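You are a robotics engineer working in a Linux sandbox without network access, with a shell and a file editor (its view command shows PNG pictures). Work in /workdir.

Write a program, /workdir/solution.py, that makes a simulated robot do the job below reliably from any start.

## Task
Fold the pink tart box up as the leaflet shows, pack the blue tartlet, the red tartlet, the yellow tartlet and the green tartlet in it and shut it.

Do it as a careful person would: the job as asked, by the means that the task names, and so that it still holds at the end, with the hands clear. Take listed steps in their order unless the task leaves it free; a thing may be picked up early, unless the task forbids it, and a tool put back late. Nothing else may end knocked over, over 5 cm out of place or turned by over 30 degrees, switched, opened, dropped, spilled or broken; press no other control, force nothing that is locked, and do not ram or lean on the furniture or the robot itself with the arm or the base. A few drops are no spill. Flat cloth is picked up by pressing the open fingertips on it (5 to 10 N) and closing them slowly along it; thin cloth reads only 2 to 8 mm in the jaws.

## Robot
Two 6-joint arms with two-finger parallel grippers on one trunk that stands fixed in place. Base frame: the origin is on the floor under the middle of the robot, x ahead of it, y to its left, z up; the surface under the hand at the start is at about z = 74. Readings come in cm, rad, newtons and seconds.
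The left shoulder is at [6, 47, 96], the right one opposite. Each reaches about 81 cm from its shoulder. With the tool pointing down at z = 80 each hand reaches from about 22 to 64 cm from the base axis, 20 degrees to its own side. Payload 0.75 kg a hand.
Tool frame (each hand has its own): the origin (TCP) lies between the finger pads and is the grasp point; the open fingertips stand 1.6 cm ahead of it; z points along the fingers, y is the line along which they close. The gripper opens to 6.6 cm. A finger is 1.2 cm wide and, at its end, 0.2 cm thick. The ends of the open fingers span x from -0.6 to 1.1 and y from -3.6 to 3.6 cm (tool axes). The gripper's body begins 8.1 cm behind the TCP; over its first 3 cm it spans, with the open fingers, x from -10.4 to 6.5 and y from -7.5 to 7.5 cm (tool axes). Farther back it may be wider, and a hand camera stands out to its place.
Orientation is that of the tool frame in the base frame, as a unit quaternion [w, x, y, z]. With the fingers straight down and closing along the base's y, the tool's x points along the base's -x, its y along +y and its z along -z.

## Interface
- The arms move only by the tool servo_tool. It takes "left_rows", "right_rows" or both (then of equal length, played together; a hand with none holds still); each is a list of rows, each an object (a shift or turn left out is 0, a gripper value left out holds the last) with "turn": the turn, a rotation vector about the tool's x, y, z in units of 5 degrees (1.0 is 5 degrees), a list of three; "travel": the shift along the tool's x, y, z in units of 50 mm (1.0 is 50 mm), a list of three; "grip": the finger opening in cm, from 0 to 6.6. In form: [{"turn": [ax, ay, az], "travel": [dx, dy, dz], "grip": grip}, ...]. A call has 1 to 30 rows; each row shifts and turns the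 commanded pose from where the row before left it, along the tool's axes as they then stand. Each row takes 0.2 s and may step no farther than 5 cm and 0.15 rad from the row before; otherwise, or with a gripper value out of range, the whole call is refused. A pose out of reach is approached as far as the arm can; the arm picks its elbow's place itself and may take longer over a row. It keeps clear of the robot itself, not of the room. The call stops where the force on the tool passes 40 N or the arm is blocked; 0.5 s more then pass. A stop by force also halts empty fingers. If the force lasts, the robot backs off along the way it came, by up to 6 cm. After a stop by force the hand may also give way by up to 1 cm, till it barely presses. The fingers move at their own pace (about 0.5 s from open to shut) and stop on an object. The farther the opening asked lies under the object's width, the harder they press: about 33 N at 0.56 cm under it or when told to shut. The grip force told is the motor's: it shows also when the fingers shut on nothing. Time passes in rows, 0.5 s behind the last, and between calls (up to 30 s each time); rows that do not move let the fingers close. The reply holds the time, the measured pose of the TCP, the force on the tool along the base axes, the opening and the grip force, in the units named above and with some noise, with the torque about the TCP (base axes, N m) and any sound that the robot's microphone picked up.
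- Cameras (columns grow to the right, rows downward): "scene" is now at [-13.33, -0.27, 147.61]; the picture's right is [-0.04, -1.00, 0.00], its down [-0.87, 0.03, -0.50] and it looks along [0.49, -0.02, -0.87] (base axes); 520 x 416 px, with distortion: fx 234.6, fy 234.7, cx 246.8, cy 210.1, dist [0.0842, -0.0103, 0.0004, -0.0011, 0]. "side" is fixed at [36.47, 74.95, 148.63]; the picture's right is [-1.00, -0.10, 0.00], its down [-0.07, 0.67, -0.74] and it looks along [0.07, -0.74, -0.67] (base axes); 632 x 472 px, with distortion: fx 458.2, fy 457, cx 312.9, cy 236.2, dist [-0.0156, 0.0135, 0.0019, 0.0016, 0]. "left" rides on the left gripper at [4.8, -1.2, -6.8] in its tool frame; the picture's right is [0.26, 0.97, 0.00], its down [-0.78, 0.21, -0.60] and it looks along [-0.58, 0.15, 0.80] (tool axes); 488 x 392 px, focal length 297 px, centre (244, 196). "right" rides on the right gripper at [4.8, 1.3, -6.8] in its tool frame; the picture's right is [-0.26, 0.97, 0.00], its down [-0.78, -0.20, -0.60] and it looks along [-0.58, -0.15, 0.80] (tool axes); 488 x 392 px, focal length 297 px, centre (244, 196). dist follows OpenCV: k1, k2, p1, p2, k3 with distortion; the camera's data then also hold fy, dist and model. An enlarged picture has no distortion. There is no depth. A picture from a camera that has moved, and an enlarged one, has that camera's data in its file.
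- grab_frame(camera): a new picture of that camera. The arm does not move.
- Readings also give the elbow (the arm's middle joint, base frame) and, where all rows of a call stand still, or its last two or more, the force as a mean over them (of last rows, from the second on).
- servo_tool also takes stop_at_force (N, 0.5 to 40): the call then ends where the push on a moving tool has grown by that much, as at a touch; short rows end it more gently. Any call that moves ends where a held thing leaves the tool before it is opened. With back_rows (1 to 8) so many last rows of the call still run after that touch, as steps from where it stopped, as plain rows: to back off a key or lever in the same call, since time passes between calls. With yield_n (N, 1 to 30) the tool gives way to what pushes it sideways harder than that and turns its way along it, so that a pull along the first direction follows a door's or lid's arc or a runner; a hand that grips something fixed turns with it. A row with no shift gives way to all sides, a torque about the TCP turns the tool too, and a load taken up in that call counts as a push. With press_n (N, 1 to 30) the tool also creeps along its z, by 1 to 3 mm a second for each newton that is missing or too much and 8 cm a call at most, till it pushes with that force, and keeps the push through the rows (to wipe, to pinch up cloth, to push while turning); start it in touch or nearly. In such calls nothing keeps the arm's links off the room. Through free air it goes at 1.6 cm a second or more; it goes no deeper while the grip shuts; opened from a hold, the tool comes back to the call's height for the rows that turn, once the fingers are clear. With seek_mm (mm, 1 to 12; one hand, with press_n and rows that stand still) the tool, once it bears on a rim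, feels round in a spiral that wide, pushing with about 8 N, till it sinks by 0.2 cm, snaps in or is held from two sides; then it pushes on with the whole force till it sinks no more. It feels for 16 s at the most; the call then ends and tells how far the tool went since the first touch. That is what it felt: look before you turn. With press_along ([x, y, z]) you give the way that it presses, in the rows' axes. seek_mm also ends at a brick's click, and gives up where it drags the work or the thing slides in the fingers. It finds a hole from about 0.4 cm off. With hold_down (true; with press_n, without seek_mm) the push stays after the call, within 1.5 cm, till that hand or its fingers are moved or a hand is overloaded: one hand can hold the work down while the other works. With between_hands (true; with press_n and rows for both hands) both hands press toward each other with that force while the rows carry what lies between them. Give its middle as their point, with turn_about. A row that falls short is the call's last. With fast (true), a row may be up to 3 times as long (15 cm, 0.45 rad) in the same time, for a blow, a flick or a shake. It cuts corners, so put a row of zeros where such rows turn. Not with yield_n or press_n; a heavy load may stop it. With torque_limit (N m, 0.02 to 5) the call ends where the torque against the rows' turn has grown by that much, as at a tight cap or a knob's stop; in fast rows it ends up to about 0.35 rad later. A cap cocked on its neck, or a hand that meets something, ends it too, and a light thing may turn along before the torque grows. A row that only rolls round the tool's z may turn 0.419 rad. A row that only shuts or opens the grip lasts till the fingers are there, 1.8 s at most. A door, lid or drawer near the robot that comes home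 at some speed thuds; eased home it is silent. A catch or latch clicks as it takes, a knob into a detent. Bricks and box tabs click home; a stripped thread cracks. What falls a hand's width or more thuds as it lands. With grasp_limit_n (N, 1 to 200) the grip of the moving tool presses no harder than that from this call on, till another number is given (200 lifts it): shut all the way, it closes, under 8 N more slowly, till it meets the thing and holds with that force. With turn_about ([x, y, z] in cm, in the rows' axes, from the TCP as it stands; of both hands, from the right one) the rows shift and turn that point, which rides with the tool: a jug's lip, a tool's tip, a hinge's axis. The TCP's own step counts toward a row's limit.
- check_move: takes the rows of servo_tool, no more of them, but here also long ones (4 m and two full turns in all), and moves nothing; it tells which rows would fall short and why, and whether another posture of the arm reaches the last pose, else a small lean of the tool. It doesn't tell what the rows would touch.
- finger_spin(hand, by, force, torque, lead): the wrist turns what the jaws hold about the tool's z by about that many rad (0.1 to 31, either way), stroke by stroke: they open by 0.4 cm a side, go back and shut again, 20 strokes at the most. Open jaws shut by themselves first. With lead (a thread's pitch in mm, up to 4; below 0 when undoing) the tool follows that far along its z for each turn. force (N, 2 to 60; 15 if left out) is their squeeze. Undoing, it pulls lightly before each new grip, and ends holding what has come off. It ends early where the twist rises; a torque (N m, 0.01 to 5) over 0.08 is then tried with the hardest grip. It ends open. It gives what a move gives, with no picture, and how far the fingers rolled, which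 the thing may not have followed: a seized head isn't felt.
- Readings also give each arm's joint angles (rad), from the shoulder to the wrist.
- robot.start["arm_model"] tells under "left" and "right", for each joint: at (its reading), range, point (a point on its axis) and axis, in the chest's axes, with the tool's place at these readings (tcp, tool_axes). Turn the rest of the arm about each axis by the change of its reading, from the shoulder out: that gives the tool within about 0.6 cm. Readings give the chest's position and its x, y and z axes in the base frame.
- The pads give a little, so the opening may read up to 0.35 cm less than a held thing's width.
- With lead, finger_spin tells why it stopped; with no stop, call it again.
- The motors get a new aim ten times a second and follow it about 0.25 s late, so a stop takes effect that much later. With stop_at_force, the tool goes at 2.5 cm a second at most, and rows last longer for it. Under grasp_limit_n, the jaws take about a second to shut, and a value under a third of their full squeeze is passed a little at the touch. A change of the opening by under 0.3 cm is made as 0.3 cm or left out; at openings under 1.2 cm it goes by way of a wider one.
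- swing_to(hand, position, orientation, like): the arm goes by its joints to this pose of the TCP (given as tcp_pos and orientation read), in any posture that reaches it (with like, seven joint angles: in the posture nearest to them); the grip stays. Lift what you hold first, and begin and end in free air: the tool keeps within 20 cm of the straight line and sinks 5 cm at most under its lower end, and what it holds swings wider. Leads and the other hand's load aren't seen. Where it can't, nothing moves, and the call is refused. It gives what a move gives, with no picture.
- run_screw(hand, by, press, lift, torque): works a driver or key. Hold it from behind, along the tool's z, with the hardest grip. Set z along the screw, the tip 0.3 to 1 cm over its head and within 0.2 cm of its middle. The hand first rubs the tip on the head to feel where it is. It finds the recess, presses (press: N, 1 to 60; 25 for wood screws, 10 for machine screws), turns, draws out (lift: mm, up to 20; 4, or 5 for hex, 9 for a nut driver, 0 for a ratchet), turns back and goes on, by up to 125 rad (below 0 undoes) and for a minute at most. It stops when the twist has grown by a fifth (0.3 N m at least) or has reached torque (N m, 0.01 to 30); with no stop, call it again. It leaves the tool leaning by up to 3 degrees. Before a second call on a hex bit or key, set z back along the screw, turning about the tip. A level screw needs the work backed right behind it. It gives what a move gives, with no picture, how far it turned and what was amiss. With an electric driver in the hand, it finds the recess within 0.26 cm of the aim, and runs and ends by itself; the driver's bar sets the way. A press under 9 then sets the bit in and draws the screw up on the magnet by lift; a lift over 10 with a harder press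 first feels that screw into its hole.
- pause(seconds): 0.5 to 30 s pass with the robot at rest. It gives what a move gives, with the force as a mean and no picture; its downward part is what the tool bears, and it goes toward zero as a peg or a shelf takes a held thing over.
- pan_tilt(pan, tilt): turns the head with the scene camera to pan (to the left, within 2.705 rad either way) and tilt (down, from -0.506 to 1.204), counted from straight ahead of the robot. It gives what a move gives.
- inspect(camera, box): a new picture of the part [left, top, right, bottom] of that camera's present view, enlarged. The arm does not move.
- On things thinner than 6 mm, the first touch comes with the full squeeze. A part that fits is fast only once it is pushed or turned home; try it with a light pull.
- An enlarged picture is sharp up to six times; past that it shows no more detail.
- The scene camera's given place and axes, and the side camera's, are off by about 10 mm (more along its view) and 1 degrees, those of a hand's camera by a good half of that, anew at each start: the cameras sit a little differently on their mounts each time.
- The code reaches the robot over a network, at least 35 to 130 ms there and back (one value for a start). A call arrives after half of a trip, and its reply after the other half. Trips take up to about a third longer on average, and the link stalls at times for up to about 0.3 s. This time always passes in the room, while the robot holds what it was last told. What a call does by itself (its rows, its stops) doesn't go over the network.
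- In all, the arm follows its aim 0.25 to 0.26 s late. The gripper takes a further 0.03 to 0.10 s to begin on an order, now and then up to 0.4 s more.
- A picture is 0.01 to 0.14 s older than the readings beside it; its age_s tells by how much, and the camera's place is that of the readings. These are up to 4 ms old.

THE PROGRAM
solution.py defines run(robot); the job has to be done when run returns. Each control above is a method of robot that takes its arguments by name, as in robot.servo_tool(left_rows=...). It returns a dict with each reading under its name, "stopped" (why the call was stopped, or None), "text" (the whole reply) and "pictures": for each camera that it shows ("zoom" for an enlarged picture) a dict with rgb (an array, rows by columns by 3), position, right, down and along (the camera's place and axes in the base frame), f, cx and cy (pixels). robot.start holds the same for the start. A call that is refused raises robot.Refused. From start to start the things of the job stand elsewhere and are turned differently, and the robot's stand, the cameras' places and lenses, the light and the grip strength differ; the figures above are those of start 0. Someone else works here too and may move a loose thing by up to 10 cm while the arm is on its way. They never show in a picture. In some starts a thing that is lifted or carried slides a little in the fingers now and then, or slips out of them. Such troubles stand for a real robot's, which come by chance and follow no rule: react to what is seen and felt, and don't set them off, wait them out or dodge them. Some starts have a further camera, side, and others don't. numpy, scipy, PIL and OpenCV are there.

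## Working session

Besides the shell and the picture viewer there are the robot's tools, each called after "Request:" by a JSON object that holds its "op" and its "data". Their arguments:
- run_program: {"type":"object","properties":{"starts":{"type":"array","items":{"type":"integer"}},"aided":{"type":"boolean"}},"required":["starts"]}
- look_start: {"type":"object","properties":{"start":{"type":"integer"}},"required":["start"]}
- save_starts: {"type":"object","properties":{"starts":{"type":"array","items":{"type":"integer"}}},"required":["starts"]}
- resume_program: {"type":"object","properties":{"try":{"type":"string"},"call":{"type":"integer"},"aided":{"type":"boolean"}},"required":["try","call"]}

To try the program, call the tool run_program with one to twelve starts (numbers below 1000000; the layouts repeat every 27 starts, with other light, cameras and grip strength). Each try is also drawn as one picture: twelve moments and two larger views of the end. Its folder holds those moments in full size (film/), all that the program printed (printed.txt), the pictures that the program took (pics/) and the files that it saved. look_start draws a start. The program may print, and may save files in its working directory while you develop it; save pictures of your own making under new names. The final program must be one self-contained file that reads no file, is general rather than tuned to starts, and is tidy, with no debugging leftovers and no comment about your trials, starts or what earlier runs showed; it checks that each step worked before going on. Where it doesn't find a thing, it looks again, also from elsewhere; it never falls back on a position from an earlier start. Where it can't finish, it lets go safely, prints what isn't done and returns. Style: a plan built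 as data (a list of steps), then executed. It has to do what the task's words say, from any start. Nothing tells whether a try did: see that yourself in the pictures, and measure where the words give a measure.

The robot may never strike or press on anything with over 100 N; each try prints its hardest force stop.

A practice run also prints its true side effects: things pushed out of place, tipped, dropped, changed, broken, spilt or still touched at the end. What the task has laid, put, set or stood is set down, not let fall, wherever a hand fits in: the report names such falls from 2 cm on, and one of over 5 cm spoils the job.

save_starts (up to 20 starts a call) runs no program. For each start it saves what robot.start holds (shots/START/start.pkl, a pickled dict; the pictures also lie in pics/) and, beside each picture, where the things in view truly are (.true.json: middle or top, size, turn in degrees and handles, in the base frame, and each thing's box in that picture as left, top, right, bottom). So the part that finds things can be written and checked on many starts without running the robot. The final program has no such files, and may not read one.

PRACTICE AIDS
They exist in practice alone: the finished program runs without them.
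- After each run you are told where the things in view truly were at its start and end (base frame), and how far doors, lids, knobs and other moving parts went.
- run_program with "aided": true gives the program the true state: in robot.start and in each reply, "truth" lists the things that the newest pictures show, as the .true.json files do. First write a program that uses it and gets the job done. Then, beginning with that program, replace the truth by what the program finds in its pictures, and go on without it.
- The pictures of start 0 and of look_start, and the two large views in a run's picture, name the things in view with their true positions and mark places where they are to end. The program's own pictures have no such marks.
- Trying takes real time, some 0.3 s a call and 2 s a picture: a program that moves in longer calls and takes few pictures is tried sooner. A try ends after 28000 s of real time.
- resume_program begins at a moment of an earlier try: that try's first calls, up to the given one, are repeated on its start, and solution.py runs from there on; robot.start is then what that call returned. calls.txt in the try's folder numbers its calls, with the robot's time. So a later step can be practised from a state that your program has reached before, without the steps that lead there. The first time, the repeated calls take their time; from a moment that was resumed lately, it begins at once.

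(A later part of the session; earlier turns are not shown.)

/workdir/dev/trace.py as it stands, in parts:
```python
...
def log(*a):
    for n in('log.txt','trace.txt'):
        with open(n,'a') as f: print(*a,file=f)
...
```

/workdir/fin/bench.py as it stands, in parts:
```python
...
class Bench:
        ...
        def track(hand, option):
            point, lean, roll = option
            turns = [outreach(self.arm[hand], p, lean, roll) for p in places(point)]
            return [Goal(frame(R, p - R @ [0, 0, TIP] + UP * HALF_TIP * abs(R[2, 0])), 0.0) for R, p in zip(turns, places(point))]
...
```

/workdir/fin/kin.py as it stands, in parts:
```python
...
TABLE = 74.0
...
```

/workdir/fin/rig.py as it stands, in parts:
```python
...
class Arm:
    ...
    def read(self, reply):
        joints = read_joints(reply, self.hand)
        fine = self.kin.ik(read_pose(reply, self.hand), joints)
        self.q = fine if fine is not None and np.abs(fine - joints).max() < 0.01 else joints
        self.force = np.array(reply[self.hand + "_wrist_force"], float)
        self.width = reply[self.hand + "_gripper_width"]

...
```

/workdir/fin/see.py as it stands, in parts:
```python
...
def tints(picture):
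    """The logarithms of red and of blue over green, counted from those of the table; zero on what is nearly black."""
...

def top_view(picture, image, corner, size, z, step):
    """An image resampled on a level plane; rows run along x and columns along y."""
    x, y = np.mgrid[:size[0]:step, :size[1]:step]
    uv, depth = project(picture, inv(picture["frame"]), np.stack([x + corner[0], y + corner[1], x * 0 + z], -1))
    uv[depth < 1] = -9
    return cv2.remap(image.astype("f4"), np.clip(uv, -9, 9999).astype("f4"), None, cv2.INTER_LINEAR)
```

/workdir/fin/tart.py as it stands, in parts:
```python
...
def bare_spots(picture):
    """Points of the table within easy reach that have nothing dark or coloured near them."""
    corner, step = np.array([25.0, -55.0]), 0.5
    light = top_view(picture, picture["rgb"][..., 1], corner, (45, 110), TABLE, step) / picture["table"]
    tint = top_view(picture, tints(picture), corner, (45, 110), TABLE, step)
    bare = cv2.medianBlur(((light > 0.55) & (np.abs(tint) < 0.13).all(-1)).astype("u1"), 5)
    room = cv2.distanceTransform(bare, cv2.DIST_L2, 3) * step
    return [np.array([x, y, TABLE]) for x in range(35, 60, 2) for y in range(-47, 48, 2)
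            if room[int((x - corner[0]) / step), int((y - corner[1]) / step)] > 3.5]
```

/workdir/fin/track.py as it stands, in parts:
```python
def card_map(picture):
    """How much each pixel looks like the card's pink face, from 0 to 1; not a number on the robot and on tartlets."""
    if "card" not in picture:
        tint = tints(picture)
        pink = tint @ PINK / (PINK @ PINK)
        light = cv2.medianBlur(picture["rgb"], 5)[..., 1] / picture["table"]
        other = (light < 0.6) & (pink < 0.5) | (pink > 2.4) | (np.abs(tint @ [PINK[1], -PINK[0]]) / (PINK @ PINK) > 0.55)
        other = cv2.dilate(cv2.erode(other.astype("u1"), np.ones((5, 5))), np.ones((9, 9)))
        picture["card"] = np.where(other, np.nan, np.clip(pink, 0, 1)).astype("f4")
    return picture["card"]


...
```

Request:
{"op": "run_program", "data": {"starts": [25,26,11,6,20,2], "aided": true}}

```text
start 25: the program ran to its end; ended at 10 s after 10 calls; force stops 0; side effects: none; picture: runs/049_start25/film.png
truly, at the start (base frame, cm): pink tart box middle [37.1, -6.0, 74.1], turned 5.0 degrees; blue tartlet middle [40.7, 36.2, 75.4], turned -72.0 degrees; pink tart box inside top [37.1, -5.8, 74.3], turned 5.0 degrees; red tartlet middle [49.4, 30.6, 75.4], turned 43.0 degrees; yellow tartlet middle [31.8, -40.3, 75.4], turned 9.0 degrees; green tartlet middle [42.1, -41.3, 75.4], turned -137.0 degrees; pink tart box back wall middle [36.1, 5.0, 74.1], turned to -0.0 degrees (shut 90.0, open 0.0); pink tart box lid middle [35.2, 15.5, 74.1], turned to 0.0 degrees (shut 90.0, open 0.0); pink tart box left back ear middle [25.2, 3.8, 74.1], turned to 0.0 degrees (shut 90.0, open 0.0); pink tart box right back ear middle [47.1, 5.7, 74.1], turned to 0.0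 degrees (shut 90.0, open 0.0); pink tart box left lid wing middle [25.3, 15.0, 74.1], turned to 0.0 degrees (shut 90.0, open 0.0); pink tart box right lid wing middle [45.1, 16.7, 74.1], turned to 0.0 degrees (shut 90.0, open 0.0); pink tart box left side middle [26.1, -6.9, 74.1], turned to -0.0 degrees (shut 90.0, open 0.0); pink tart box left front ear middle [27.1, -17.6, 74.1], turned to -0.0 degrees (shut 90.0, open 0.0); pink tart box front wall middle [38.0, -17.0, 74.1], turned to -0.0 degrees (shut 90.0, open 0.0); pink tart box wall top middle [38.3, -20.1, 74.1], turned to -0.0 degrees (shut 90.0, open 0.0)
truly, at the end (base frame, cm): pink tart box middle [37.1, -6.0, 74.1], turned 5.0 degrees; blue tartlet middle [40.7, 36.2, 75.4], turned -72.0 degrees; pink tart box inside top [37.1, -5.8, 74.3], turned 5.0 degrees; red tartlet middle [49.4, 30.6, 75.4], turned 43.0 degrees; yellow tartlet middle [31.8, -40.3, 75.4], turned 9.0 degrees; green tartlet middle [42.1, -41.3, 75.4], turned -137.0 degrees; pink tart box lid flap middle [34.3, 25.5, 74.1], turned to 0.0 degrees (shut 90.0, open 0.0); pink tart box inner wall middle [38.6, -23.3, 74.1], turned to -0.0 degrees (shut 90.0, open 0.0); pink tart box wall top middle [38.3, -20.1, 74.1], turned to -0.0 degrees (shut 90.0, open 0.0); pink tart box left front ear middle [27.1, -17.6, 74.1], turned to -0.0 degrees (shut 90.0, open 0.0); pink tart box front wall middle [38.0, -17.0, 74.1], turned to -0.0 degrees (shut 90.0, open 0.0); pink tart box lid middle [35.2, 15.5, 74.1], turned to 0.0 degrees (shut 90.0, open 0.0); pink tart box left lid wing middle [25.3, 15.0, 74.1], turned to 0.0 degrees (shut 90.0, open 0.0); pink tart box right lid wing middle [45.1, 16.7, 74.1], turned to 0.0 degrees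 (shut 90.0, open 0.0); pink tart box right front ear middle [49.0, -15.7, 74.1], turned to -0.0 degrees (shut 90.0, open 0.0); pink tart box left side middle [26.1, -6.9, 74.1], turned to -0.0 degrees (shut 90.0, open 0.0)
truly, parts that move: pink tart box back wall turns from 90 (shut) to 0 (open) degrees: -0 at the start, -0 to -0 on the way, -0 at the end; pink tart box lid turns from 90 (shut) to 0 (open) degrees: 0 at the start, 0 to 0 on the way, 0 at the end; pink tart box left back ear turns from 90 (shut) to 0 (open) degrees: 0 at the start, 0 to 0 on the way, 0 at the end; pink tart box right back ear turns from 90 (shut) to 0 (open) degrees: 0 at the start, 0 to 0 on the way, 0 at the end; pink tart box left lid wing turns from 90 (shut) to 0 (open) degrees: 0 at the start, 0 to 0 on the way, 0 at the end; pink tart box right lid wing turns from 90 (shut) to 0 (open) degrees: 0 at the start, 0 to 0 on the way, 0 at the end; pink tart box left side turns from 90 (shut) to 0 (open) degrees: -0 at the start, -0 to -0 on the way, -0 at the end; pink tart box left front ear turns from 90 (shut) to 0 (open) degrees: -0 at the start, -0 to -0 on the way, -0 at the end

start 26: the program ran to its end; ended at 10 s after 10 calls; force stops 0; side effects: none; picture: runs/049_start26/film.png
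truly, at the start (base frame, cm): pink tart box middle [39.4, 11.4, 74.1], turned 36.0 degrees; blue tartlet middle [31.2, 47.2, 75.4], turned 12.0 degrees; pink tart box inside top [39.3, 11.6, 74.3], turned 36.0 degrees; red tartlet middle [58.6, 40.0, 75.4], turned -155.0 degrees; yellow tartlet middle [52.4, -21.8, 75.4], turned 158.0 degrees; green tartlet middle [43.4, -23.7, 75.4], turned -108.0 degrees; pink tart box left front ear middle [36.8, -3.7, 74.1], turned to -0.0 degrees (shut 90.0, open 0.0); pink tart box left side middle [30.5, 5.0, 74.1], turned to -0.0 degrees (shut 90.0, open 0.0); pink tart box front wall middle [45.8, 2.5, 74.1], turned to -0.0 degrees (shut 90.0, open 0.0); pink tart box wall top middle [47.7, -0.1, 74.1], turned to -0.0 degrees (shut 90.0, open 0.0); pink tart box inner wall middle [49.6, -2.6, 74.1], turned to -0.0 degrees (shut 90.0, open 0.0); pink tart box back wall middle [32.9, 20.4, 74.1], turned to -0.0 degrees (shut 90.0, open 0.0); pink tart box right back ear middle [42.0, 26.6, 74.1], turned to 0.0 degrees (shut 90.0, open 0.0); pink tart box lid middle [26.7, 28.9, 74.1], turned to -0.0 degrees (shut 90.0, open 0.0); pink tart box right lid wing middle [34.6, 35.0, 74.1], turned to 0.0 degrees (shut 90.0, open 0.0); pink tart box right side middle [48.3, 17.9, 74.1], turned to -0.0 degrees (shut 90.0, open 0.0)
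truly, at the end (base frame, cm): pink tart box middle [39.4, 11.4, 74.1], turned 36.0 degrees; blue tartlet middle [31.2, 47.2, 75.4], turned 12.0 degrees; pink tart box inside top [39.3, 11.6, 74.3], turned 36.0 degrees; red tartlet middle [58.6, 40.0, 75.4], turned -155.0 degrees; yellow tartlet middle [52.4, -21.8, 75.4], turned 158.0 degrees; green tartlet middle [43.4, -23.7, 75.4], turned -108.0 degrees; pink tart box right lid wing middle [34.6, 35.0, 74.1], turned to 0.0 degrees (shut 90.0, open 0.0); pink tart box lid flap middle [20.8, 37.0, 74.1], turned to 0.0 degrees (shut 90.0, open 0.0); pink tart box lid middle [26.7, 28.9, 74.1], turned to -0.0 degrees (shut 90.0, open 0.0); pink tart box right back ear middle [42.0, 26.6, 74.1], turned to 0.0 degrees (shut 90.0, open 0.0); pink tart box back wall middle [32.9, 20.4, 74.1], turned to -0.0 degrees (shut 90.0, open 0.0); pink tart box left lid wing middle [18.5, 23.3, 74.1], turned to 0.0 degrees (shut 90.0, open 0.0); pink tart box right side middle [48.3, 17.9, 74.1], turned to -0.0 degrees (shut 90.0, open 0.0); pink tart box left back ear middle [24.2, 13.7, 74.1], turned to 0.0 degrees (shut 90.0, open 0.0); pink tart box left side middle [30.5, 5.0, 74.1], turned to -0.0 degrees (shut 90.0, open 0.0)
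truly, parts that move: pink tart box left front ear turns from 90 (shut) to 0 (open) degrees: -0 at the start, -0 to -0 on the way, -0 at the end; pink tart box left side turns from 90 (shut) to 0 (open) degrees: -0 at the start, -0 to -0 on the way, -0 at the end; pink tart box front wall turns from 90 (shut) to 0 (open) degrees: -0 at the start, -0 to -0 on the way, -0 at the end; pink tart box wall top turns from 90 (shut) to 0 (open) degrees: -0 at the start, -0 to -0 on the way, -0 at the end; pink tart box inner wall turns from 90 (shut) to 0 (open) degrees: -0 at the start, -0 to -0 on the way, -0 at the end; pink tart box back wall turns from 90 (shut) to 0 (open) degrees: -0 at the start, -0 to -0 on the way, -0 at the end; pink tart box right back ear turns from 90 (shut) to 0 (open) degrees: 0 at the start, 0 to 0 on the way, 0 at the end; pink tart box lid turns from 90 (shut) to 0 (open) degrees: -0 at the start, -0 to -0 on the way, -0 at the end

start 11: the program ran to its end; ended at 9 s after 9 calls; force stops 0; side effects: none; picture: runs/049_start11/film.png
truly, at the start (base frame, cm): pink tart box middle [47.2, 17.1, 74.1], turned 161.0 degrees; blue tartlet middle [29.3, 31.7, 75.4], turned -124.0 degrees; pink tart box inside top [47.2, 17.0, 74.3], turned 161.0 degrees; red tartlet middle [44.9, 44.8, 75.4], turned -9.0 degrees; yellow tartlet middle [58.2, -16.6, 75.4], turned 174.0 degrees; green tartlet middle [51.4, -36.4, 75.4], turned 173.0 degrees; pink tart box lid middle [40.3, -3.2, 74.1], turned to 0.0 degrees (shut 90.0, open 0.0); pink tart box right lid wing middle [30.8, -0.3, 74.1], turned to 0.0 degrees (shut 90.0, open 0.0); pink tart box lid flap middle [37.0, -12.7, 74.1], turned to 0.0 degrees (shut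 90.0, open 0.0); pink tart box left lid wing middle [49.5, -6.7, 74.1], turned to 0.0 degrees (shut 90.0, open 0.0); pink tart box back wall middle [43.7, 6.7, 74.1], turned to -0.0 degrees (shut 90.0, open 0.0); pink tart box right back ear middle [33.3, 10.5, 74.1], turned to 0.0 degrees (shut 90.0, open 0.0); pink tart box right front ear middle [40.3, 30.9, 74.1], turned to -0.0 degrees (shut 90.0, open 0.0); pink tart box right side middle [36.8, 20.7, 74.1], turned to -0.0 degrees (shut 90.0, open 0.0); pink tart box left back ear middle [54.2, 3.4, 74.1], turned to 0.0 degrees (shut 90.0, open 0.0); pink tart box front wall middle [50.8, 27.6, 74.1], turned to -0.0 degrees (shut 90.0, open 0.0)
truly, at the end (base frame, cm): pink tart box middle [47.2, 17.1, 74.1], turned 161.0 degrees; blue tartlet middle [29.3, 31.7, 75.4], turned -124.0 degrees; pink tart box inside top [47.2, 17.0, 74.3], turned 161.0 degrees; red tartlet middle [44.9, 44.8, 75.4], turned -9.0 degrees; yellow tartlet middle [58.2, -16.6, 75.4], turned 174.0 degrees; green tartlet middle [51.4, -36.4, 75.4], turned 173.0 degrees; pink tart box right front ear middle [40.3, 30.9, 74.1], turned to -0.0 degrees (shut 90.0, open 0.0); pink tart box right side middle [36.8, 20.7, 74.1], turned to -0.0 degrees (shut 90.0, open 0.0); pink tart box inner wall middle [52.9, 33.6, 74.1], turned to -0.0 degrees (shut 90.0, open 0.0); pink tart box wall top middle [51.9, 30.6, 74.1], turned to -0.0 degrees (shut 90.0, open 0.0); pink tart box front wall middle [50.8, 27.6, 74.1], turned to -0.0 degrees (shut 90.0, open 0.0); pink tart box lid flap middle [37.0, -12.7, 74.1], turned to 0.0 degrees (shut 90.0, open 0.0); pink tart box right back ear middle [33.3, 10.5, 74.1], turned to 0.0 degrees (shut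 90.0, open 0.0); pink tart box left front ear middle [61.1, 23.8, 74.1], turned to -0.0 degrees (shut 90.0, open 0.0); pink tart box back wall middle [43.7, 6.7, 74.1], turned to -0.0 degrees (shut 90.0, open 0.0)
truly, parts that move: pink tart box lid turns from 90 (shut) to 0 (open) degrees: 0 at the start, 0 to 0 on the way, 0 at the end; pink tart box right lid wing turns from 90 (shut) to 0 (open) degrees: 0 at the start, 0 to 0 on the way, 0 at the end; pink tart box lid flap turns from 90 (shut) to 0 (open) degrees: 0 at the start, 0 to 0 on the way, 0 at the end; pink tart box left lid wing turns from 90 (shut) to 0 (open) degrees: 0 at the start, 0 to 0 on the way, 0 at the end; pink tart box back wall turns from 90 (shut) to 0 (open) degrees: -0 at the start, -0 to -0 on the way, -0 at the end; pink tart box right back ear turns from 90 (shut) to 0 (open) degrees: 0 at the start, 0 to 0 on the way, 0 at the end; pink tart box right front ear turns from 90 (shut) to 0 (open) degrees: -0 at the start, -0 to -0 on the way, -0 at the end; pink tart box right side turns from 90 (shut) to 0 (open) degrees: -0 at the start, -0 to -0 on the way, -0 at the end

start 6: the program ran to its end; ended at 21 s after 20 calls; force stops 0; side effects: none; picture: runs/049_start6/film.png
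truly, at the start (base frame, cm): pink tart box middle [41.7, 8.2, 74.1], turned 31.0 degrees; blue tartlet middle [44.3, 40.7, 75.4], turned 88.0 degrees; pink tart box inside top [41.6, 8.3, 74.3], turned 31.0 degrees; red tartlet middle [46.6, 50.9, 75.4], turned 143.0 degrees; yellow tartlet middle [49.5, -25.4, 75.4], turned -178.0 degrees; green tartlet middle [57.3, -12.8, 75.4], turned 0.0 degrees; pink tart box left front ear middle [37.8, -6.7, 74.1], turned to -0.0 degrees (shut 90.0, open 0.0); pink tart box left side middle [32.2, 2.6, 74.1], turned to -0.0 degrees (shut 90.0, open 0.0); pink tart box front wall middle [47.4, -1.3, 74.1], turned to -0.0 degrees (shut 90.0, open 0.0); pink tart box wall top middle [49.0, -4.0, 74.1], turned to -0.0 degrees (shut 90.0, open 0.0); pink tart box inner wall middle [50.6, -6.7, 74.1], turned to -0.0 degrees (shut 90.0, open 0.0); pink tart box left back ear middle [26.8, 11.8, 74.1], turned to 0.0 degrees (shut 90.0, open 0.0); pink tart box right lid wing middle [39.0, 32.1, 74.1], turned to 0.0 degrees (shut 90.0, open 0.0); pink tart box back wall middle [36.1, 17.7, 74.1], turned to -0.0 degrees (shut 90.0, open 0.0); pink tart box right back ear middle [45.7, 23.1, 74.1], turned to 0.0 degrees (shut 90.0, open 0.0); pink tart box right front ear middle [56.7, 4.6, 74.1], turned to -0.0 degrees (shut 90.0, open 0.0)
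truly, at the end (base frame, cm): pink tart box middle [41.7, 8.2, 74.1], turned 31.0 degrees; blue tartlet middle [44.3, 40.7, 75.4], turned 88.0 degrees; pink tart box inside top [41.6, 8.3, 74.3], turned 31.0 degrees; red tartlet middle [46.6, 50.9, 75.4], turned 143.0 degrees; yellow tartlet middle [49.5, -25.4, 75.4], turned -178.0 degrees; green tartlet middle [57.3, -12.8, 75.4], turned 0.0 degrees; pink tart box lid flap middle [25.6, 35.3, 74.1], turned to 0.0 degrees (shut 90.0, open 0.0); pink tart box right lid wing middle [39.0, 32.1, 74.1], turned to 0.0 degrees (shut 90.0, open 0.0); pink tart box lid middle [30.7, 26.7, 74.1], turned to -0.0 degrees (shut 90.0, open 0.0); pink tart box left lid wing middle [22.0, 21.9, 74.1], turned to 0.0 degrees (shut 90.0, open 0.0); pink tart box right back ear middle [45.7, 23.1, 74.1], turned to 0.0 degrees (shut 90.0, open 0.0); pink tart box back wall middle [36.1, 17.7, 74.1], turned to -0.0 degrees (shut 90.0, open 0.0); pink tart box left back ear middle [26.8, 11.8, 74.1], turned to 0.0 degrees (shut 90.0, open 0.0); pink tart box right side middle [51.2, 13.8, 74.1], turned to -0.0 degrees (shut 90.0, open 0.0); pink tart box left front ear middle [37.8, -6.7, 74.1], turned to -0.0 degrees (shut 90.0, open 0.0)
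truly, parts that move: pink tart box left front ear turns from 90 (shut) to 0 (open) degrees: -0 at the start, -0 to -0 on the way, -0 at the end; pink tart box left side turns from 90 (shut) to 0 (open) degrees: -0 at the start, -0 to -0 on the way, -0 at the end; pink tart box front wall turns from 90 (shut) to 0 (open) degrees: -0 at the start, -0 to -0 on the way, -0 at the end; pink tart box wall top turns from 90 (shut) to 0 (open) degrees: -0 at the start, -0 to -0 on the way, -0 at the end; pink tart box inner wall turns from 90 (shut) to 0 (open) degrees: -0 at the start, -0 to -0 on the way, -0 at the end; pink tart box left back ear turns from 90 (shut) to 0 (open) degrees: 0 at the start, 0 to 0 on the way, 0 at the end; pink tart box right lid wing turns from 90 (shut) to 0 (open) degrees: 0 at the start, 0 to 0 on the way, 0 at the end; pink tart box back wall turns from 90 (shut) to 0 (open) degrees: -0 at the start, -0 to -0 on the way, -0 at the end

start 20: the program ran to its end; ended at 9 s after 8 calls; force stops 0; side effects: none; picture: runs/049_start20/film.png
truly, at the start (base frame, cm): pink tart box middle [27.7, 0.2, 74.1], turned -12.0 degrees; blue tartlet middle [43.9, 37.4, 75.4], turned -78.0 degrees; pink tart box inside top [27.7, 0.4, 74.3], turned -12.0 degrees; red tartlet middle [37.8, 45.2, 75.4], turned 79.0 degrees; yellow tartlet middle [34.5, -32.4, 75.4], turned 144.0 degrees; green tartlet middle [51.7, -22.7, 75.4], turned -15.0 degrees; pink tart box lid middle [32.1, 21.3, 74.1], turned to 0.0 degrees (shut 90.0, open 0.0); pink tart box right lid wing middle [41.9, 19.6, 74.1], turned to 0.0 degrees (shut 90.0, open 0.0); pink tart box right front ear middle [36.3, -12.6, 74.1], turned to -0.0 degrees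 (shut 90.0, open 0.0); pink tart box lid flap middle [34.2, 31.1, 74.1], turned to 0.0 degrees (shut 90.0, open 0.0); pink tart box right side middle [38.5, -2.0, 74.1], turned to -0.0 degrees (shut 90.0, open 0.0); pink tart box back wall middle [30.0, 11.0, 74.1], turned to -0.0 degrees (shut 90.0, open 0.0); pink tart box front wall middle [25.4, -10.6, 74.1], turned to -0.0 degrees (shut 90.0, open 0.0); pink tart box right back ear middle [40.7, 8.5, 74.1], turned to 0.0 degrees (shut 90.0, open 0.0); pink tart box left lid wing middle [22.5, 23.7, 74.1], turned to 0.0 degrees (shut 90.0, open 0.0); pink tart box wall top middle [24.8, -13.7, 74.1], turned to -0.0 degrees (shut 90.0, open 0.0)
truly, at the end (base frame, cm): pink tart box middle [27.7, 0.2, 74.1], turned -12.0 degrees; blue tartlet middle [43.9, 37.4, 75.4], turned -78.0 degrees; pink tart box inside top [27.7, 0.4, 74.3], turned -12.0 degrees; red tartlet middle [37.8, 45.2, 75.4], turned 79.0 degrees; yellow tartlet middle [34.5, -32.4, 75.4], turned 144.0 degrees; green tartlet middle [51.7, -22.7, 75.4], turned -15.0 degrees; pink tart box lid flap middle [34.2, 31.1, 74.1], turned to 0.0 degrees (shut 90.0, open 0.0); pink tart box left lid wing middle [22.5, 23.7, 74.1], turned to 0.0 degrees (shut 90.0, open 0.0); pink tart box lid middle [32.1, 21.3, 74.1], turned to 0.0 degrees (shut 90.0, open 0.0); pink tart box right lid wing middle [41.9, 19.6, 74.1], turned to 0.0 degrees (shut 90.0, open 0.0); pink tart box inner wall middle [24.1, -16.8, 74.1], turned to -0.0 degrees (shut 90.0, open 0.0); pink tart box wall top middle [24.8, -13.7, 74.1], turned to -0.0 degrees (shut 90.0, open 0.0); pink tart box right front ear middle [36.3, -12.6, 74.1], turned to -0.0 degrees (shut 90.0, open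 0.0); pink tart box back wall middle [30.0, 11.0, 74.1], turned to -0.0 degrees (shut 90.0, open 0.0); pink tart box left back ear middle [19.2, 13.0, 74.1], turned to 0.0 degrees (shut 90.0, open 0.0); pink tart box front wall middle [25.4, -10.6, 74.1], turned to -0.0 degrees (shut 90.0, open 0.0)
truly, parts that move: pink tart box lid turns from 90 (shut) to 0 (open) degrees: 0 at the start, 0 to 0 on the way, 0 at the end; pink tart box right lid wing turns from 90 (shut) to 0 (open) degrees: 0 at the start, 0 to 0 on the way, 0 at the end; pink tart box right front ear turns from 90 (shut) to 0 (open) degrees: -0 at the start, -0 to -0 on the way, -0 at the end; pink tart box lid flap turns from 90 (shut) to 0 (open) degrees: 0 at the start, 0 to 0 on the way, 0 at the end; pink tart box right side turns from 90 (shut) to 0 (open) degrees: -0 at the start, -0 to -0 on the way, -0 at the end; pink tart box back wall turns from 90 (shut) to 0 (open) degrees: -0 at the start, -0 to -0 on the way, -0 at the end; pink tart box front wall turns from 90 (shut) to 0 (open) degrees: -0 at the start, -0 to -0 on the way, -0 at the end; pink tart box right back ear turns from 90 (shut) to 0 (open) degrees: 0 at the start, 0 to 0 on the way, 0 at the end

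start 2: the program ran to its end; ended at 10 s after 10 calls; force stops 0; side effects: none; picture: runs/049_start2/film.png
truly, at the start (base frame, cm): pink tart box middle [45.0, 8.9, 74.1], turned -35.0 degrees; blue tartlet middle [37.8, 38.3, 75.4], turned 127.0 degrees; pink tart box inside top [45.1, 9.1, 74.3], turned -35.0 degrees; red tartlet middle [56.2, 46.1, 75.4], turned -152.0 degrees; yellow tartlet middle [32.4, -28.7, 75.4], turned -178.0 degrees; green tartlet middle [47.2, -22.0, 75.4], turned -22.0 degrees; pink tart box left back ear middle [42.2, 24.0, 74.1], turned to 0.0 degrees (shut 90.0, open 0.0); pink tart box left side middle [36.0, 15.2, 74.1], turned to -0.0 degrees (shut 90.0, open 0.0); pink tart box inner wall middle [35.1, -5.3, 74.1], turned to -0.0 degrees (shut 90.0, open 0.0); pink tart box left lid wing middle [49.4, 32.5, 74.1], turned to 0.0 degrees (shut 90.0, open 0.0); pink tart box wall top middle [36.9, -2.7, 74.1], turned to -0.0 degrees (shut 90.0, open 0.0); pink tart box front wall middle [38.7, -0.1, 74.1], turned to -0.0 degrees (shut 90.0, open 0.0); pink tart box back wall middle [51.3, 18.0, 74.1], turned to -0.0 degrees (shut 90.0, open 0.0); pink tart box right front ear middle [47.9, -6.2, 74.1], turned to -0.0 degrees (shut 90.0, open 0.0); pink tart box left front ear middle [29.9, 6.4, 74.1], turned to -0.0 degrees (shut 90.0, open 0.0); pink tart box lid middle [57.4, 26.6, 74.1], turned to 0.0 degrees (shut 90.0, open 0.0)
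truly, at the end (base frame, cm): pink tart box middle [45.0, 8.9, 74.1], turned -35.0 degrees; blue tartlet middle [37.8, 38.3, 75.4], turned 127.0 degrees; pink tart box inside top [45.1, 9.1, 74.3], turned -35.0 degrees; red tartlet middle [56.2, 46.1, 75.4], turned -152.0 degrees; yellow tartlet middle [32.4, -28.7, 75.4], turned -178.0 degrees; green tartlet middle [47.2, -22.0, 75.4], turned -22.0 degrees; pink tart box left lid wing middle [49.4, 32.5, 74.1], turned to 0.0 degrees (shut 90.0, open 0.0); pink tart box left back ear middle [42.2, 24.0, 74.1], turned to 0.0 degrees (shut 90.0, open 0.0); pink tart box left side middle [36.0, 15.2, 74.1], turned to -0.0 degrees (shut 90.0, open 0.0); pink tart box lid middle [57.4, 26.6, 74.1], turned to 0.0 degrees (shut 90.0, open 0.0); pink tart box back wall middle [51.3, 18.0, 74.1], turned to -0.0 degrees (shut 90.0, open 0.0); pink tart box lid flap middle [63.1, 34.8, 74.1], turned to 0.0 degrees (shut 90.0, open 0.0); pink tart box left front ear middle [29.9, 6.4, 74.1], turned to -0.0 degrees (shut 90.0, open 0.0); pink tart box inner wall middle [35.1, -5.3, 74.1], turned to -0.0 degrees (shut 90.0, open 0.0)
truly, parts that move: pink tart box left back ear turns from 90 (shut) to 0 (open) degrees: 0 at the start, 0 to 0 on the way, 0 at the end; pink tart box left side turns from 90 (shut) to 0 (open) degrees: -0 at the start, -0 to -0 on the way, -0 at the end; pink tart box inner wall turns from 90 (shut) to 0 (open) degrees: -0 at the start, -0 to -0 on the way, -0 at the end; pink tart box left lid wing turns from 90 (shut) to 0 (open) degrees: 0 at the start, 0 to 0 on the way, 0 at the end; pink tart box wall top turns from 90 (shut) to 0 (open) degrees: -0 at the start, -0 to -0 on the way, -0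 at the end; pink tart box front wall turns from 90 (shut) to 0 (open) degrees: -0 at the start, -0 to -0 on the way, -0 at the end; pink tart box back wall turns from 90 (shut) to 0 (open) degrees: -0 at the start, -0 to -0 on the way, -0 at the end; pink tart box right front ear turns from 90 (shut) to 0 (open) degrees: -0 at the start, -0 to -0 on the way, -0 at the end
```

```bash
cd /workdir && cat > dev/logs.sh <<'E'
#!/bin/bash
# logs.sh NNN : the logs of one run
for d in runs/$1_*; do echo "== $d"; cat $d/log.txt | cut -c1-${2:-260}; done
E
chmod +x dev/logs.sh; dev/logs.sh 049 | head -60
```

```text
== runs/049_start11
0 #1 t7 find the blank  45.5,15.5,162 
 ~~~~~~~~~^^^^^^^^^^^^^^^^^^^^^^^^^^^^^^^^
  File "solution.py", line 1620, in carry_out
    step.action(bench)
    ~~~~~~~~~~~^^^^^^^
  File "solution.py", line 1736, in action
    tries.append(1); step.action(b)
                     ~~~~~~~~~~~^^^
  File "solution.py", line 1527, in calibrate
    bench.leaflet = find_leaflet(rig.scene_picture(TABLE_VIEW))
                    ~~~~~~~~~~~~^^^^^^^^^^^^^^^^^^^^^^^^^^^^^^^
  File "solution.py", line 410, in find_leaflet
    light = top_view(picture, picture["rgb"][..., 1], corner, (50, 140), TABLE, step) / picture["table"]
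                                                                                        ~~~~~~~^^^^^^^^^
KeyError: 'table'

== runs/049_start2
0 #1 t7 find the blank  45.8,8.3,324 
 ~~~~~~~~~^^^^^^^^^^^^^^^^^^^^^^^^^^^^^^^^
  File "solution.py", line 1620, in carry_out
    step.action(bench)
    ~~~~~~~~~~~^^^^^^^
  File "solution.py", line 1736, in action
    tries.append(1); step.action(b)
                     ~~~~~~~~~~~^^^
  File "solution.py", line 1527, in calibrate
    bench.leaflet = find_leaflet(rig.scene_picture(TABLE_VIEW))
                    ~~~~~~~~~~~~^^^^^^^^^^^^^^^^^^^^^^^^^^^^^^^
  File "solution.py", line 410, in find_leaflet
    light = top_view(picture, picture["rgb"][..., 1], corner, (50, 140), TABLE, step) / picture["table"]
                                                                                        ~~~~~~~^^^^^^^^^
KeyError: 'table'

== runs/049_start20
0 #1 t7 find the blank  26.8,1.4,349 
 ~~~~~~~~~^^^^^^^^^^^^^^^^^^^^^^^^^^^^^^^^
  File "solution.py", line 1620, in carry_out
    step.action(bench)
    ~~~~~~~~~~~^^^^^^^
  File "solution.py", line 1736, in action
    tries.append(1); step.action(b)
                     ~~~~~~~~~~~^^^
  File "solution.py", line 1527, in calibrate
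    bench.leaflet = find_leaflet(rig.scene_picture(TABLE_VIEW))
                    ~~~~~~~~~~~~^^^^^^^^^^^^^^^^^^^^^^^^^^^^^^^
  File "solution.py", line 410, in find_leaflet
    light = top_view(picture, picture["rgb"][..., 1], corner, (50, 140), TABLE, step) / picture["table"]
                                                                                        ~~~~~~~^^^^^^^^^
KeyError: 'table'

== runs/049_start25
0 #1 t7 find the blank  36.4,-6.2,5 
 ~~~~~~~~~^^^^^^^^^^^^^^^^^^^^^^^^^^^^^^^^
  File "solution.py", line 1620, in carry_out
    step.action(bench)
    ~~~~~~~~~~~^^^^^^^
  File "solution.py", line 1736, in action
    tries.append(1); step.action(b)
                     ~~~~~~~~~~~^^^
```

```bash
cd /workdir && python3 - <<'E'
import re
s=open('fin/see.py').read()
s=s.replace('''def top_view(''','''def lightness(picture):
    """The brightness of each pixel as a share of the table's."""
    tints(picture)
    return picture["rgb"][..., 1].astype("f4") / np.float32(picture["table"])


def top_view(''')
open('fin/see.py','w').write(s)
s=open('fin/tart.py').read()
s=s.replace('top_view(picture, picture["rgb"][..., 1], corner, (50, 140), TABLE, step) / picture["table"]','top_view(picture, lightness(picture), corner, (50, 140), TABLE, step)')
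s=s.replace('top_view(picture, picture["rgb"][..., 1], corner, (45, 110), TABLE, step) / picture["table"]','top_view(picture, lightness(picture), corner, (45, 110), TABLE, step)')
open('fin/tart.py','w').write(s)
s=open('fin/track.py').read()
s=s.replace('cv2.medianBlur(picture["rgb"], 5)[..., 1] / picture["table"]','cv2.medianBlur(lightness(picture), 5)')
open('fin/track.py','w').write(s)
E
grep -n '"table"' fin/*.py; cat dev/sim.py | head -150; cat runs/049_start25/trace.txt; cat runs/049_start6/trace.txt | head -30
```

```text
fin/see.py:23:        picture["table"] = np.median(f[plain, 1]) - 8 if enough else 130
fin/see.py:31:    return picture["rgb"][..., 1].astype("f4") / np.float32(picture["table"])
"""my own MuJoCo stand-in for robot and box, built from measurements: for checking choreography offline"""
import sys,os,pickle,json,runpy,glob,numpy as np,cv2,mujoco
sys.path.insert(0,'/workdir/dev')
from kin import *
exec(open('/workdir/dev/blank.py').read())
ENV=lambda k,d:float(os.environ.get(k,d))
def rect(x0,x1,y0,y1): return [(x0,y0),(x1,y0),(x1,y1),(x0,y1)]
PAN=[('box',None,(0,0),None,rect(-8.16,8.16,-8.16,8.16),0)]
for s,n in((-1,'left'),(1,'right')):
    PAN.append((n+' side','box',(s*8.16,0),(0,-s,0),rect(s*8.16,s*13.87,-7.82,7.82),15.6))
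    for e,m in((-1,'front'),(1,'back')):
        PAN.append((f'{n} {m} ear',n+' side',(s*11,e*7.82),(e,0,0),[(s*x,e*y) for x,y in((8.35,7.82),(13.7,7.82),(13.7,11.7),(12.7,13.7),(8.35,13.7))],5.4))
PAN+=[('front wall','box',(0,-8.16),(-1,0,0),rect(-8.16,8.16,-13.86,-8.16),16.3),('wall top','front wall',(0,-13.86),(-1,0,0),rect(-7.7,7.7,-14.53,-13.86),66),
      ('inner wall','wall top',(0,-14.53),(-1,0,0),rect(-7.7,7.7,-19.87,-14.53),15.4),('back wall','box',(0,8.16),(1,0,0),rect(-8.16,8.16,8.16,13.86),16.3),
      ('lid','back wall',(0,13.86),(1,0,0),rect(-7.7,7.7,13.86,29.16),15.4),('lid flap','lid',(0,29.16),(1,0,0),[(-7.2,29.16),(7.2,29.16),(6.1,33.95),(-6.1,33.95)],14.4)]
for s,n in((-1,'left'),(1,'right')): PAN.append((n+' lid wing','lid',(s*7.7,21),(0,-s,0),[(s*x,y) for x,y in WING],14))
STIFF=np.array([43.0,200,210,78,37,10]); SLACK=np.array([.003,.017,.009,.004,.005,.003]); SAG=np.array([0,-.007,.001,0,-.003,0])
COL={'blue':(.15,.25,.6),'red':(.7,.1,.1),'yellow':(.9,.7,.15),'green':(.4,.55,.15)}
f=lambda v,k=.01:' '.join('%.6g'%(x*k) for x in np.ravel(v))
def bx(n,lo,hi,x=''): lo,hi=np.array(lo,float),np.array(hi,float); return f'<geom name="{n}" type="box" pos="{f((lo+hi)/2)}" size="{f(abs(hi-lo)/2)}" {x}/>'
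def build(box,tarts):
    asset=body=act=eq=''; K=ENV('K',.011)
    for h in SIDE:
        s=-SIDE[h]; c='contype="%d" conaffinity="%d"'%((2,5) if s<0 else (4,3)); g=c+' rgba="%s 1" mass="0"'%('.17 .17 .17' if ENV('SYN',0) else '.3 .3 .42' if s<0 else '.3 .4 .3')
        J=lambda i,ax:f'<joint name="{h}{i}" axis="{ax}" damping="{STIFF[i]*.13}" armature="{STIFF[i]*.001}" frictionloss="{STIFF[i]*SLACK[i]}" solimpfriction=".9999 .9999 .001" solreffriction=".004 1"/><inertial pos="0 0 .05" mass=".3" diaginertia=".002 .002 .002"/>'
        el=ry(Kinematics.BEND)@[0,0,Kinematics.UPPER]; fing=''
        for k,n in((1,'p'),(-1,'m')):
            v=[(a*x,k*y,z) for x,y0,y1,z in((.55,0,.2,1.6),(2.3,.52,2.7,-3.8),(2.7,.63,2.7,-5),(2.7,.85,2.7,-7.3)) for y in(y0,y1) for a in(-1,1)]
            asset+=f'<mesh name="{h}{n}" vertex="{f(v)}"/>'
            fing+=f'<body name="{h}{n}" gravcomp="1"><joint name="{h}{n}" type="slide" axis="0 {k} 0" damping="120" armature=".3" frictionloss="1"/><inertial pos="0 0 0" mass=".08" diaginertia="1e-4 1e-4 1e-4"/><geom name="{h[0].upper()}f{n}" type="mesh" mesh="{h}{n}" {g} priority="1" friction="{ENV("MUF",.9)}"/></body>'
        H=h[0].upper()
        body+=f'''<body pos="{f([6,-47*s,96])}" gravcomp="1">{J(0,f"0 0 {s}")}<body gravcomp="1">{J(1,"0 1 0")}<geom name="{H}upper" type="capsule" size=".035" fromto="0 0 0 {f(el)}" {g}/>
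        <body pos="{f(el)}" gravcomp="1">{J(2,"0 1 0")}<geom name="{H}fore" type="capsule" size=".033" fromto="0 0 0 0 0 .3" {g}/><body pos="0 0 .3" gravcomp="1">{J(3,f"0 0 {s}")}<body gravcomp="1">{J(4,"0 1 0")}
        <geom name="{H}wrist" type="capsule" size=".035" fromto="0 0 0 0 0 .04" {g}/><body name="{h}" pos="0 0 {Kinematics.HAND/100}" gravcomp="1">{J(5,f"0 0 {s}")}
        {bx(H+"rail",(-2.4,-7.6,-9.5),(2.4,7.6,-7.3),g)}{bx(H+"body",(-3.5,-3.5,-15),(3,3.5,-9.5),g)}{bx(H+"mount",(-13,-2.5,-15),(0,2.5,-10.3),g)}{bx(H+"cam",(3.5,s*1.2-1.4,-9.3),(6.5,s*1.2+1.4,-6.8),g+' group="4"')}
        {fing}</body></body></body></body></body></body>'''
        for i in range(6): act+=f'<position joint="{h}{i}" kp="{STIFF[i]}"/>'
        for n in'pm': act+=f'<position joint="{h}{n}" kp="9000" forcerange="-33 33"/>'
        eq+=f'<joint joint1="{h}p" joint2="{h}m" solref=".003 1" solimp=".999 .999 .001"/>'
    def panel(p,at):
        nonlocal asset
        n,_,o,ax,poly,L=p; P=np.array(poly)-o; x=f'rgba=".82 .52 .5 1" density="160" friction="{ENV("MUC",.45)}"'
        if len(P)==4 and n!='lid flap': geom=bx(n,[*P.min(0),-CARD/2],[*P.max(0),CARD/2],x)
        else: asset+=f'<mesh name="{n}" vertex="{f([(a,b,z) for a,b in P for z in(-CARD/2,CARD/2)])}"/>'; geom=f'<geom name="{n}" type="mesh" mesh="{n}" {x}/>'
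        kids=''.join(panel(q,o) for q in PAN if q[1]==n)
        if ax is None: return f'<body name="box" pos="{f([box[0],box[1],74+CARD/2])}" euler="0 0 {box[2]}"><freejoint name="box"/><inertial pos="0 0 .01" mass="{ENV("LOAD",.012)}" diaginertia="1e-4 1e-4 2e-4"/>{geom}{kids}</body>'
        return f'<body name="{n}" pos="{f([o[0]-at[0],o[1]-at[1],0])}"><joint name="{n}" axis="{f(ax,1)}" stiffness="{K*L*(ENV("KLID",1.6) if n=="lid" else 1)}" damping="{K*L*.04}" armature="2e-5"/>{geom}{kids}</body>'
    body+=panel(PAN[0],(0,0))
    for n,p in tarts.items(): body+=f'<body name="{n}" pos="{f([p[0],p[1],75.45])}"><freejoint name="{n}"/><geom name="{n}" type="cylinder" size=".027 .0145" mass=".025" condim="4" priority="2" friction=".8 .005" rgba="{f(COL[n.split()[0]],1)} 1"/></body>'
    ex=''.join(f'<exclude body1="{a} {e} ear" body2="{b}"/>' for a in('left','right') for e in('front','back') for b in ['box']+([e+' wall'] if ENV('NOEW',0) else []))
    return f'''<mujoco><compiler angle="radian"/><option timestep=".001" integrator="implicitfast" cone="elliptic" impratio="10"><flag multiccd="enable"/></option>
    <default><geom solref=".003 1" solimp=".99 .999 .0005" friction=".45"/></default><asset>{asset}</asset><worldbody><geom name="table" type="plane" pos="0 0 .74" size="2 2 .1" rgba=".56 .5 .43 1" friction="{ENV("MUT",.45)}"/>
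    {bx("platform",(0,-60,60),(19.3,60,82),'contype="0" conaffinity="0" group="5"')}{body}</worldbody><actuator>{act}</actuator><equality>{eq}</equality><contact>{ex}</contact></mujoco>'''
class Refused(Exception): pass
class Sim:
    Refused=Refused; local=True
    def __init__(s,n,seed=0):
        s.rng=np.random.default_rng(seed+n*1000); st=pickle.load(open(f'/workdir/shots/{n}/start.pkl','rb')); th={}
        for p in glob.glob(f'/workdir/shots/{n}/pics/*.true.json'):
            for t in json.load(open(p))['things']: th[t['name']]=t
        b=th['pink tart box']; box=[*b['centre'][:2],np.radians(b['yaw'])]
        if 'BOX' in os.environ: box=eval(os.environ['BOX'])
        s.tarts={k:t['centre'] for k,t in th.items() if k.endswith('tartlet') and 'centre' in t and 'goal' not in k}
        s.m=m=mujoco.MjModel.from_xml_string(build(box,s.tarts)); s.d=d=mujoco.MjData(m); s.K={h:Kinematics(h) for h in SIDE}
        s.ix={h:np.array([m.joint(f'{h}{i}').qposadr[0] for i in(0,1,2,3,4,5,'p','m')]) for h in SIDE}; s.u={'left':slice(0,8),'right':slice(8,16)}
        s.hinge=np.array([m.joint(p[0]).qposadr[0] for p in PAN[1:]]); s.names=[p[0] for p in PAN[1:]]
        s.off={h:s.rng.normal(size=6)*ENV('ERR',0)*np.array([.002,.0015,.0015,.004,.004,.008]) for h in SIDE}
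        s.cmd={h:read_pose(st,h) for h in SIDE}; s.aim={h:s.K[h].ik(s.cmd[h],read_joints(st,h)) for h in SIDE}; s.g={h:6.6 for h in SIDE}
        for h in SIDE: d.qpos[s.ix[h]]=np.r_[s.aim[h]+s.off[h],.033,.033]
        s.cam={h:inv(s.cmd[h])@frame(np.c_[tuple(st['pictures'][h][k] for k in('right','down','along'))],st['pictures'][h]['position']) for h in SIDE}
        s.st=st; s.n=s.pics=0; s.locked=False; s.seen={}; s.near={}; s.heard=''; s.frames=[]; s.limit={h:33 for h in SIDE}
        s.gn=[m.geom(i).name for i in range(m.ngeom)]; s.hg={h:[i for i,x in enumerate(s.gn) if x[0]==h[0].upper()] for h in SIDE}
        s.go(.1); s.start=dict(st,**s.reply()); s.start['pictures']=st['pictures']
        if ENV('SYN',0): s.start['pictures']={c:s.grab_frame(c)['pictures'][c] for c in('scene','left','right')}
    def go(s,t,to=None,grip=None):
        m,d=s.m,s.d; n=max(1,round(t/.02)); a0,g0=dict(s.aim),dict(s.g); F=np.zeros(6)
        for i in range(1,n+1):
            for h in SIDE:
                if to and h in to: s.aim[h]=a0[h]+(to[h]-a0[h])*i/n; s.g[h]=g0[h]+(grip[h]-g0[h])*i/n
                d.ctrl[s.u[h]]=np.r_[s.aim[h]+s.off[h]-SAG,s.g[h]/200,s.g[h]/200]; m.actuator_forcerange[s.u[h]][6:]=(-s.limit[h],33)
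            mujoco.mj_step(m,d,20)
            a=d.qpos[s.hinge]; r=m.qpos_spring[s.hinge]
            if not s.locked: pass
            m.qpos_spring[s.hinge]=r+np.maximum(.66*(a-.21)-r,0)*.02/3
            A=dict(zip(s.names,np.degrees(a)))
            if not s.locked and A['front wall']>80 and A['front wall']+A['wall top']+A['inner wall']>264:
                s.locked=True; s.heard='a click'
                for k in('front wall','wall top','inner wall'): j=m.joint(k); j.stiffness[0]=8; m.dof_damping[j.dofadr[0]]=.05; m.qpos_spring[j.qposadr[0]]=np.pi/2
            if i%5==0:
                now={}; tot={h:np.zeros(3) for h in SIDE}
                for k in range(d.ncon):
                    c=d.contact[k]; a,b=sorted((s.gn[c.geom1],s.gn[c.geom2]))
                    if a[0] in'LR' or 'table' not in(a,b):
                        mujoco.mj_contactForce(m,d,k,F); now[a,b]=now.get((a,b),0)+F[0]
                        for h in SIDE: tot[h]+=c.frame.reshape(3,3).T@F[:3]*((c.geom2 in s.hg[h])-(c.geom1 in s.hg[h]))
                for k,v in now.items(): s.seen[k]=max(s.seen.get(k,0),v)
                s.force=tot
                if max(np.linalg.norm(v) for v in tot.values())>35: return True
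        for a in s.hg['left']+s.hg['right']:
            for b in (s.hg['right'] if a in s.hg['left'] else [])+([1,0] if s.gn[a][1:] not in('upper','fore') else []):
                if b==0 and s.gn[a][1]=='f': continue
                x=mujoco.mj_geomDistance(m,d,a,b,.02,None)*100
                if x<(1.5 if b>1 else .5): k=s.gn[a],s.gn[b]; s.near[k]=min(s.near.get(k,9),x)
    def contacts(s):
        ab=lambda n:''.join(w[0] for w in n.split()) if ' ' in n and 'tartlet' not in n else n.split()[0]
        t=' '.join('%s-%s:%.0f'%(ab(a),ab(b),v) for (a,b),v in s.seen.items() if v>.5)+''.join(' !%s~%s:%.1f'%(a,b,v) for (a,b),v in s.near.items()); s.seen={}; s.near={}; return t
    def truth(s):
        d=s.d; out=[]
        for n in['box']+list(s.tarts):
            b=d.body(n); R=b.xmat.reshape(3,3); out.append(dict(name='pink tart box' if n=='box' else n,centre=(b.xpos*100).round(1).tolist(),yaw=round(float(np.degrees(np.arctan2(R[1,0],R[0,0]))),1),tilt=round(float(np.degrees(np.arccos(min(1,R[2,2])))))))
        return out+[dict(name='pink tart box '+n,now=float(np.degrees(a))) for n,a in zip(s.names,d.qpos[s.hinge])]
    def q(s,h): return s.d.qpos[s.ix[h][:6]]-s.off[h]
    def reply(s,stopped=None,text=''):
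        r=dict(pictures={},time_s=s.d.time,text=text+('\nheard: '+s.heard if s.heard else ''),stopped=stopped,truth=s.truth()); s.heard=''
        for h in SIDE:
            T=s.K[h].fk(s.q(h)); x,y,z,w=Rotation.from_matrix(T[:3,:3]).as_quat()
            r.update({h+'_tcp_pos':T[:3,3].tolist(),h+'_orientation':[w,x,y,z],h+'_joint angles':np.insert(s.q(h),2,0).tolist(),h+'_gripper_width':round(s.d.qpos[s.ix[h][6:]].sum()*100,2),
                      h+'_gripper_force':round(max(0,-s.d.actuator_force[s.u[h]][6:].mean()),1),h+'_wrist_force':s.force[h].tolist()})
        return r
    def servo_tool(s,grasp_limit_n=None,**kw):
        s.n+=1; rows={h:kw[h+'_rows'] for h in SIDE if kw.get(h+'_rows')}; L={len(r) for r in rows.values()}; assert len(L)==1 and max(L)<=30
        if grasp_limit_n:
            for h in rows: s.limit[h]=min(33,grasp_limit_n)
        for i in range(max(L)):
            to,grip={},{}
            for h,r in rows.items():
                t=np.array(r[i].get('travel',[0,0,0]))*5; a=np.radians(np.array(r[i].get('turn',[0,0,0]))*5)
                if np.linalg.norm(t)>5 or np.linalg.norm(a)>.15: raise Refused(f'row too long {t} {a}')
                s.cmd[h]=s.cmd[h]@frame(rot(a),t); to[h]=s.K[h].ik(s.cmd[h],s.aim[h]); grip[h]=r[i].get('grip',s.g[h])
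            why='out of reach' if any(v is None for v in to.values()) else 'force' if s.go(.2,to,grip) else None
            if why:
                for h in SIDE: s.aim[h]=s.q(h); s.cmd[h]=s.K[h].fk(s.aim[h])
                s.go(.6); return s.reply(why,'STOP '+why)
        s.go(.6); return s.reply()
    def pause(s,seconds): s.n+=1; s.go(seconds); return s.reply()
    def render(s,C,fo,cx,cy,W,H):
        from scipy.spatial import ConvexHull
        m,d=s.m,s.d
        if not hasattr(s,'hull'):
            s.hull={}; c=np.array([[a,b,e] for a in(-1,1) for b in(-1,1) for e in(-1,1)]); t=np.arange(16)*np.pi/8
            for i in range(2,m.ngeom):
                z=m.geom_size[i]; k=m.geom_type[i]; j=m.geom_dataid[i]
                v=c*z if k==6 else m.mesh_vert[m.mesh_vertadr[j]:][:m.mesh_vertnum[j]] if k==7 else np.array([[z[0]*np.cos(a),z[0]*np.sin(a),e*z[1]] for a in t for e in(-1,1)])
                s.hull[i]=(v*100,np.unique(ConvexHull(v*100.).equations.round(4),axis=0))
        v,u=np.mgrid[:H,:W]; D=np.stack([(u-cx)/fo,(v-cy)/fo,u*0+1.],-1).astype('f4'); dz=D@C[2,:3]
        dep=np.where(dz<0,(74-C[2,3])/np.minimum(dz,-1e-6),1e9); gid=np.where(dz<0,0,-1); sh=np.ones((H,W)); light=C[:3,:3].T@unit([.35,.25,.9])
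        for i,(V,E) in s.hull.items():
            T=inv(C)@frame(d.geom_xmat[i].reshape(3,3),d.geom_xpos[i]*100); P=apply(T,V)
            if P[:,2].max()<.1 or (m.geom_group[i]==4 and P[:,2].min()<1): continue
            uv=P[:,:2]/np.maximum(P[:,2:],.1)*fo+[cx,cy]; a=np.clip(uv.min(0),0,[W,H]).astype(int); b=np.clip(uv.max(0)+2,0,[W,H]).astype(int); w=np.s_[a[1]:b[1],a[0]:b[0]]
#2 travel:852<park:862<find_box:1514<  R -7.6,-41.5,22.7 e-0.1,0.2,0.3 g6.59 P0 F6 | box=37.1,-6.0,5 blu=40.7,36.2,75.4 red=49.4,30.6,75.4 yel=31.8,-40.3,75.4 gre=42.1,-41.3,75.4 
#3 travel:852<park:862<find_box:1514<  L -7.7,41.6,22.6 e-0.2,-0.1,0.1 g6.59 P0 F7 |  
#6 look 36.4,-6.2,5.1 v145/104 err -0.66,-0.15,0.1   0.4s
0 #1 t7 find the blank  36.4,-6.2,5 
#9 look 36.4,-6.2,5.1 v148/101 err -0.67,-0.15,0.1   0.4s
 ~~~~~~~~~^^^^^^^^^^^^^^^^^^^^^^^^^^^^^^^^
  File "solution.py", line 1620, in carry_out
    step.action(bench)
    ~~~~~~~~~~~^^^^^^^
  File "solution.py", line 1736, in action
    tries.append(1); step.action(b)
                     ~~~~~~~~~~~^^^
  File "solution.py", line 1527, in calibrate
    bench.leaflet = find_leaflet(rig.scene_picture(TABLE_VIEW))
                    ~~~~~~~~~~~~^^^^^^^^^^^^^^^^^^^^^^^^^^^^^^^
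  File "solution.py", line 410, in find_leaflet
    light = top_view(picture, picture["rgb"][..., 1], corner, (50, 140), TABLE, step) / picture["table"]
                                                                                        ~~~~~~~^^^^^^^^^
KeyError: 'table'

#2 travel:852<park:862<find_box:1514<  L -7.4,41.6,22.6 e0.2,-0.1,0.2 g6.60 P0 F6 | box=41.7,8.2,31 blu=44.3,40.7,75.4 red=46.6,50.9,75.4 yel=49.5,-25.4,75.4 gre=57.3,-12.8,75.4 
#3 travel:852<park:862<find_box:1514<  R -7.7,-41.4,22.6 e-0.2,0.3,0.1 g6.60 P0 F6 |  
   FAILED the box cannot be made out @ look:787<find_box:1517<action:1736
#7 let_go:866<carry_out:1626<<module>  L 6.1,34.3,22.5 e0.0,-0.1,0.1 g6.60 P0 F4 R -33.2,-39.0,22.5 e-0.1,0.3,0.1 g6.60 P0 F6 |  
   again 
   FAILED the box cannot be made out @ look:787<find_box:1517<action:1736
#11 let_go:866<carry_out:1626<<module>  L 6.1,34.3,22.5 e-0.0,-0.1,0.1 g6.60 P0 F4 R -33.2,-39.0,22.5 e-0.1,0.3,0.1 g6.60 P0 F5 |  
   again 
   FAILED the box cannot be made out @ look:787<find_box:1517<action:1736
#15 let_go:866<carry_out:1626<<module>  L 6.1,34.3,22.5 e-0.0,-0.1,0.1 g6.60 P0 F4 R -33.2,-39.0,22.5 e-0.2,0.3,0.1 g6.60 P0 F5 |  
   again 
   FAILED the box cannot be made out @ look:787<find_box:1517<action:1736
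#19 let_go:866<carry_out:1626<<module>  L 6.1,34.3,22.5 e-0.1,-0.1,0.1 g6.60 P0 F3 R -33.2,-39.0,22.5 e-0.2,0.3,0.1 g6.60 P0 F4 |  
0 #1 t19 find the blank x4 43.0,8.5,28 the box cannot be made out
#20 let_go:866<<module>:74<_run_code:8  L 6.1,34.3,22.5 e-0.1,-0.1,0.1 g6.60 P0 F4 R -33.2,-39.0,22.5 e-0.2,0.3,0.1 g6.60 P0 F4 |  
```

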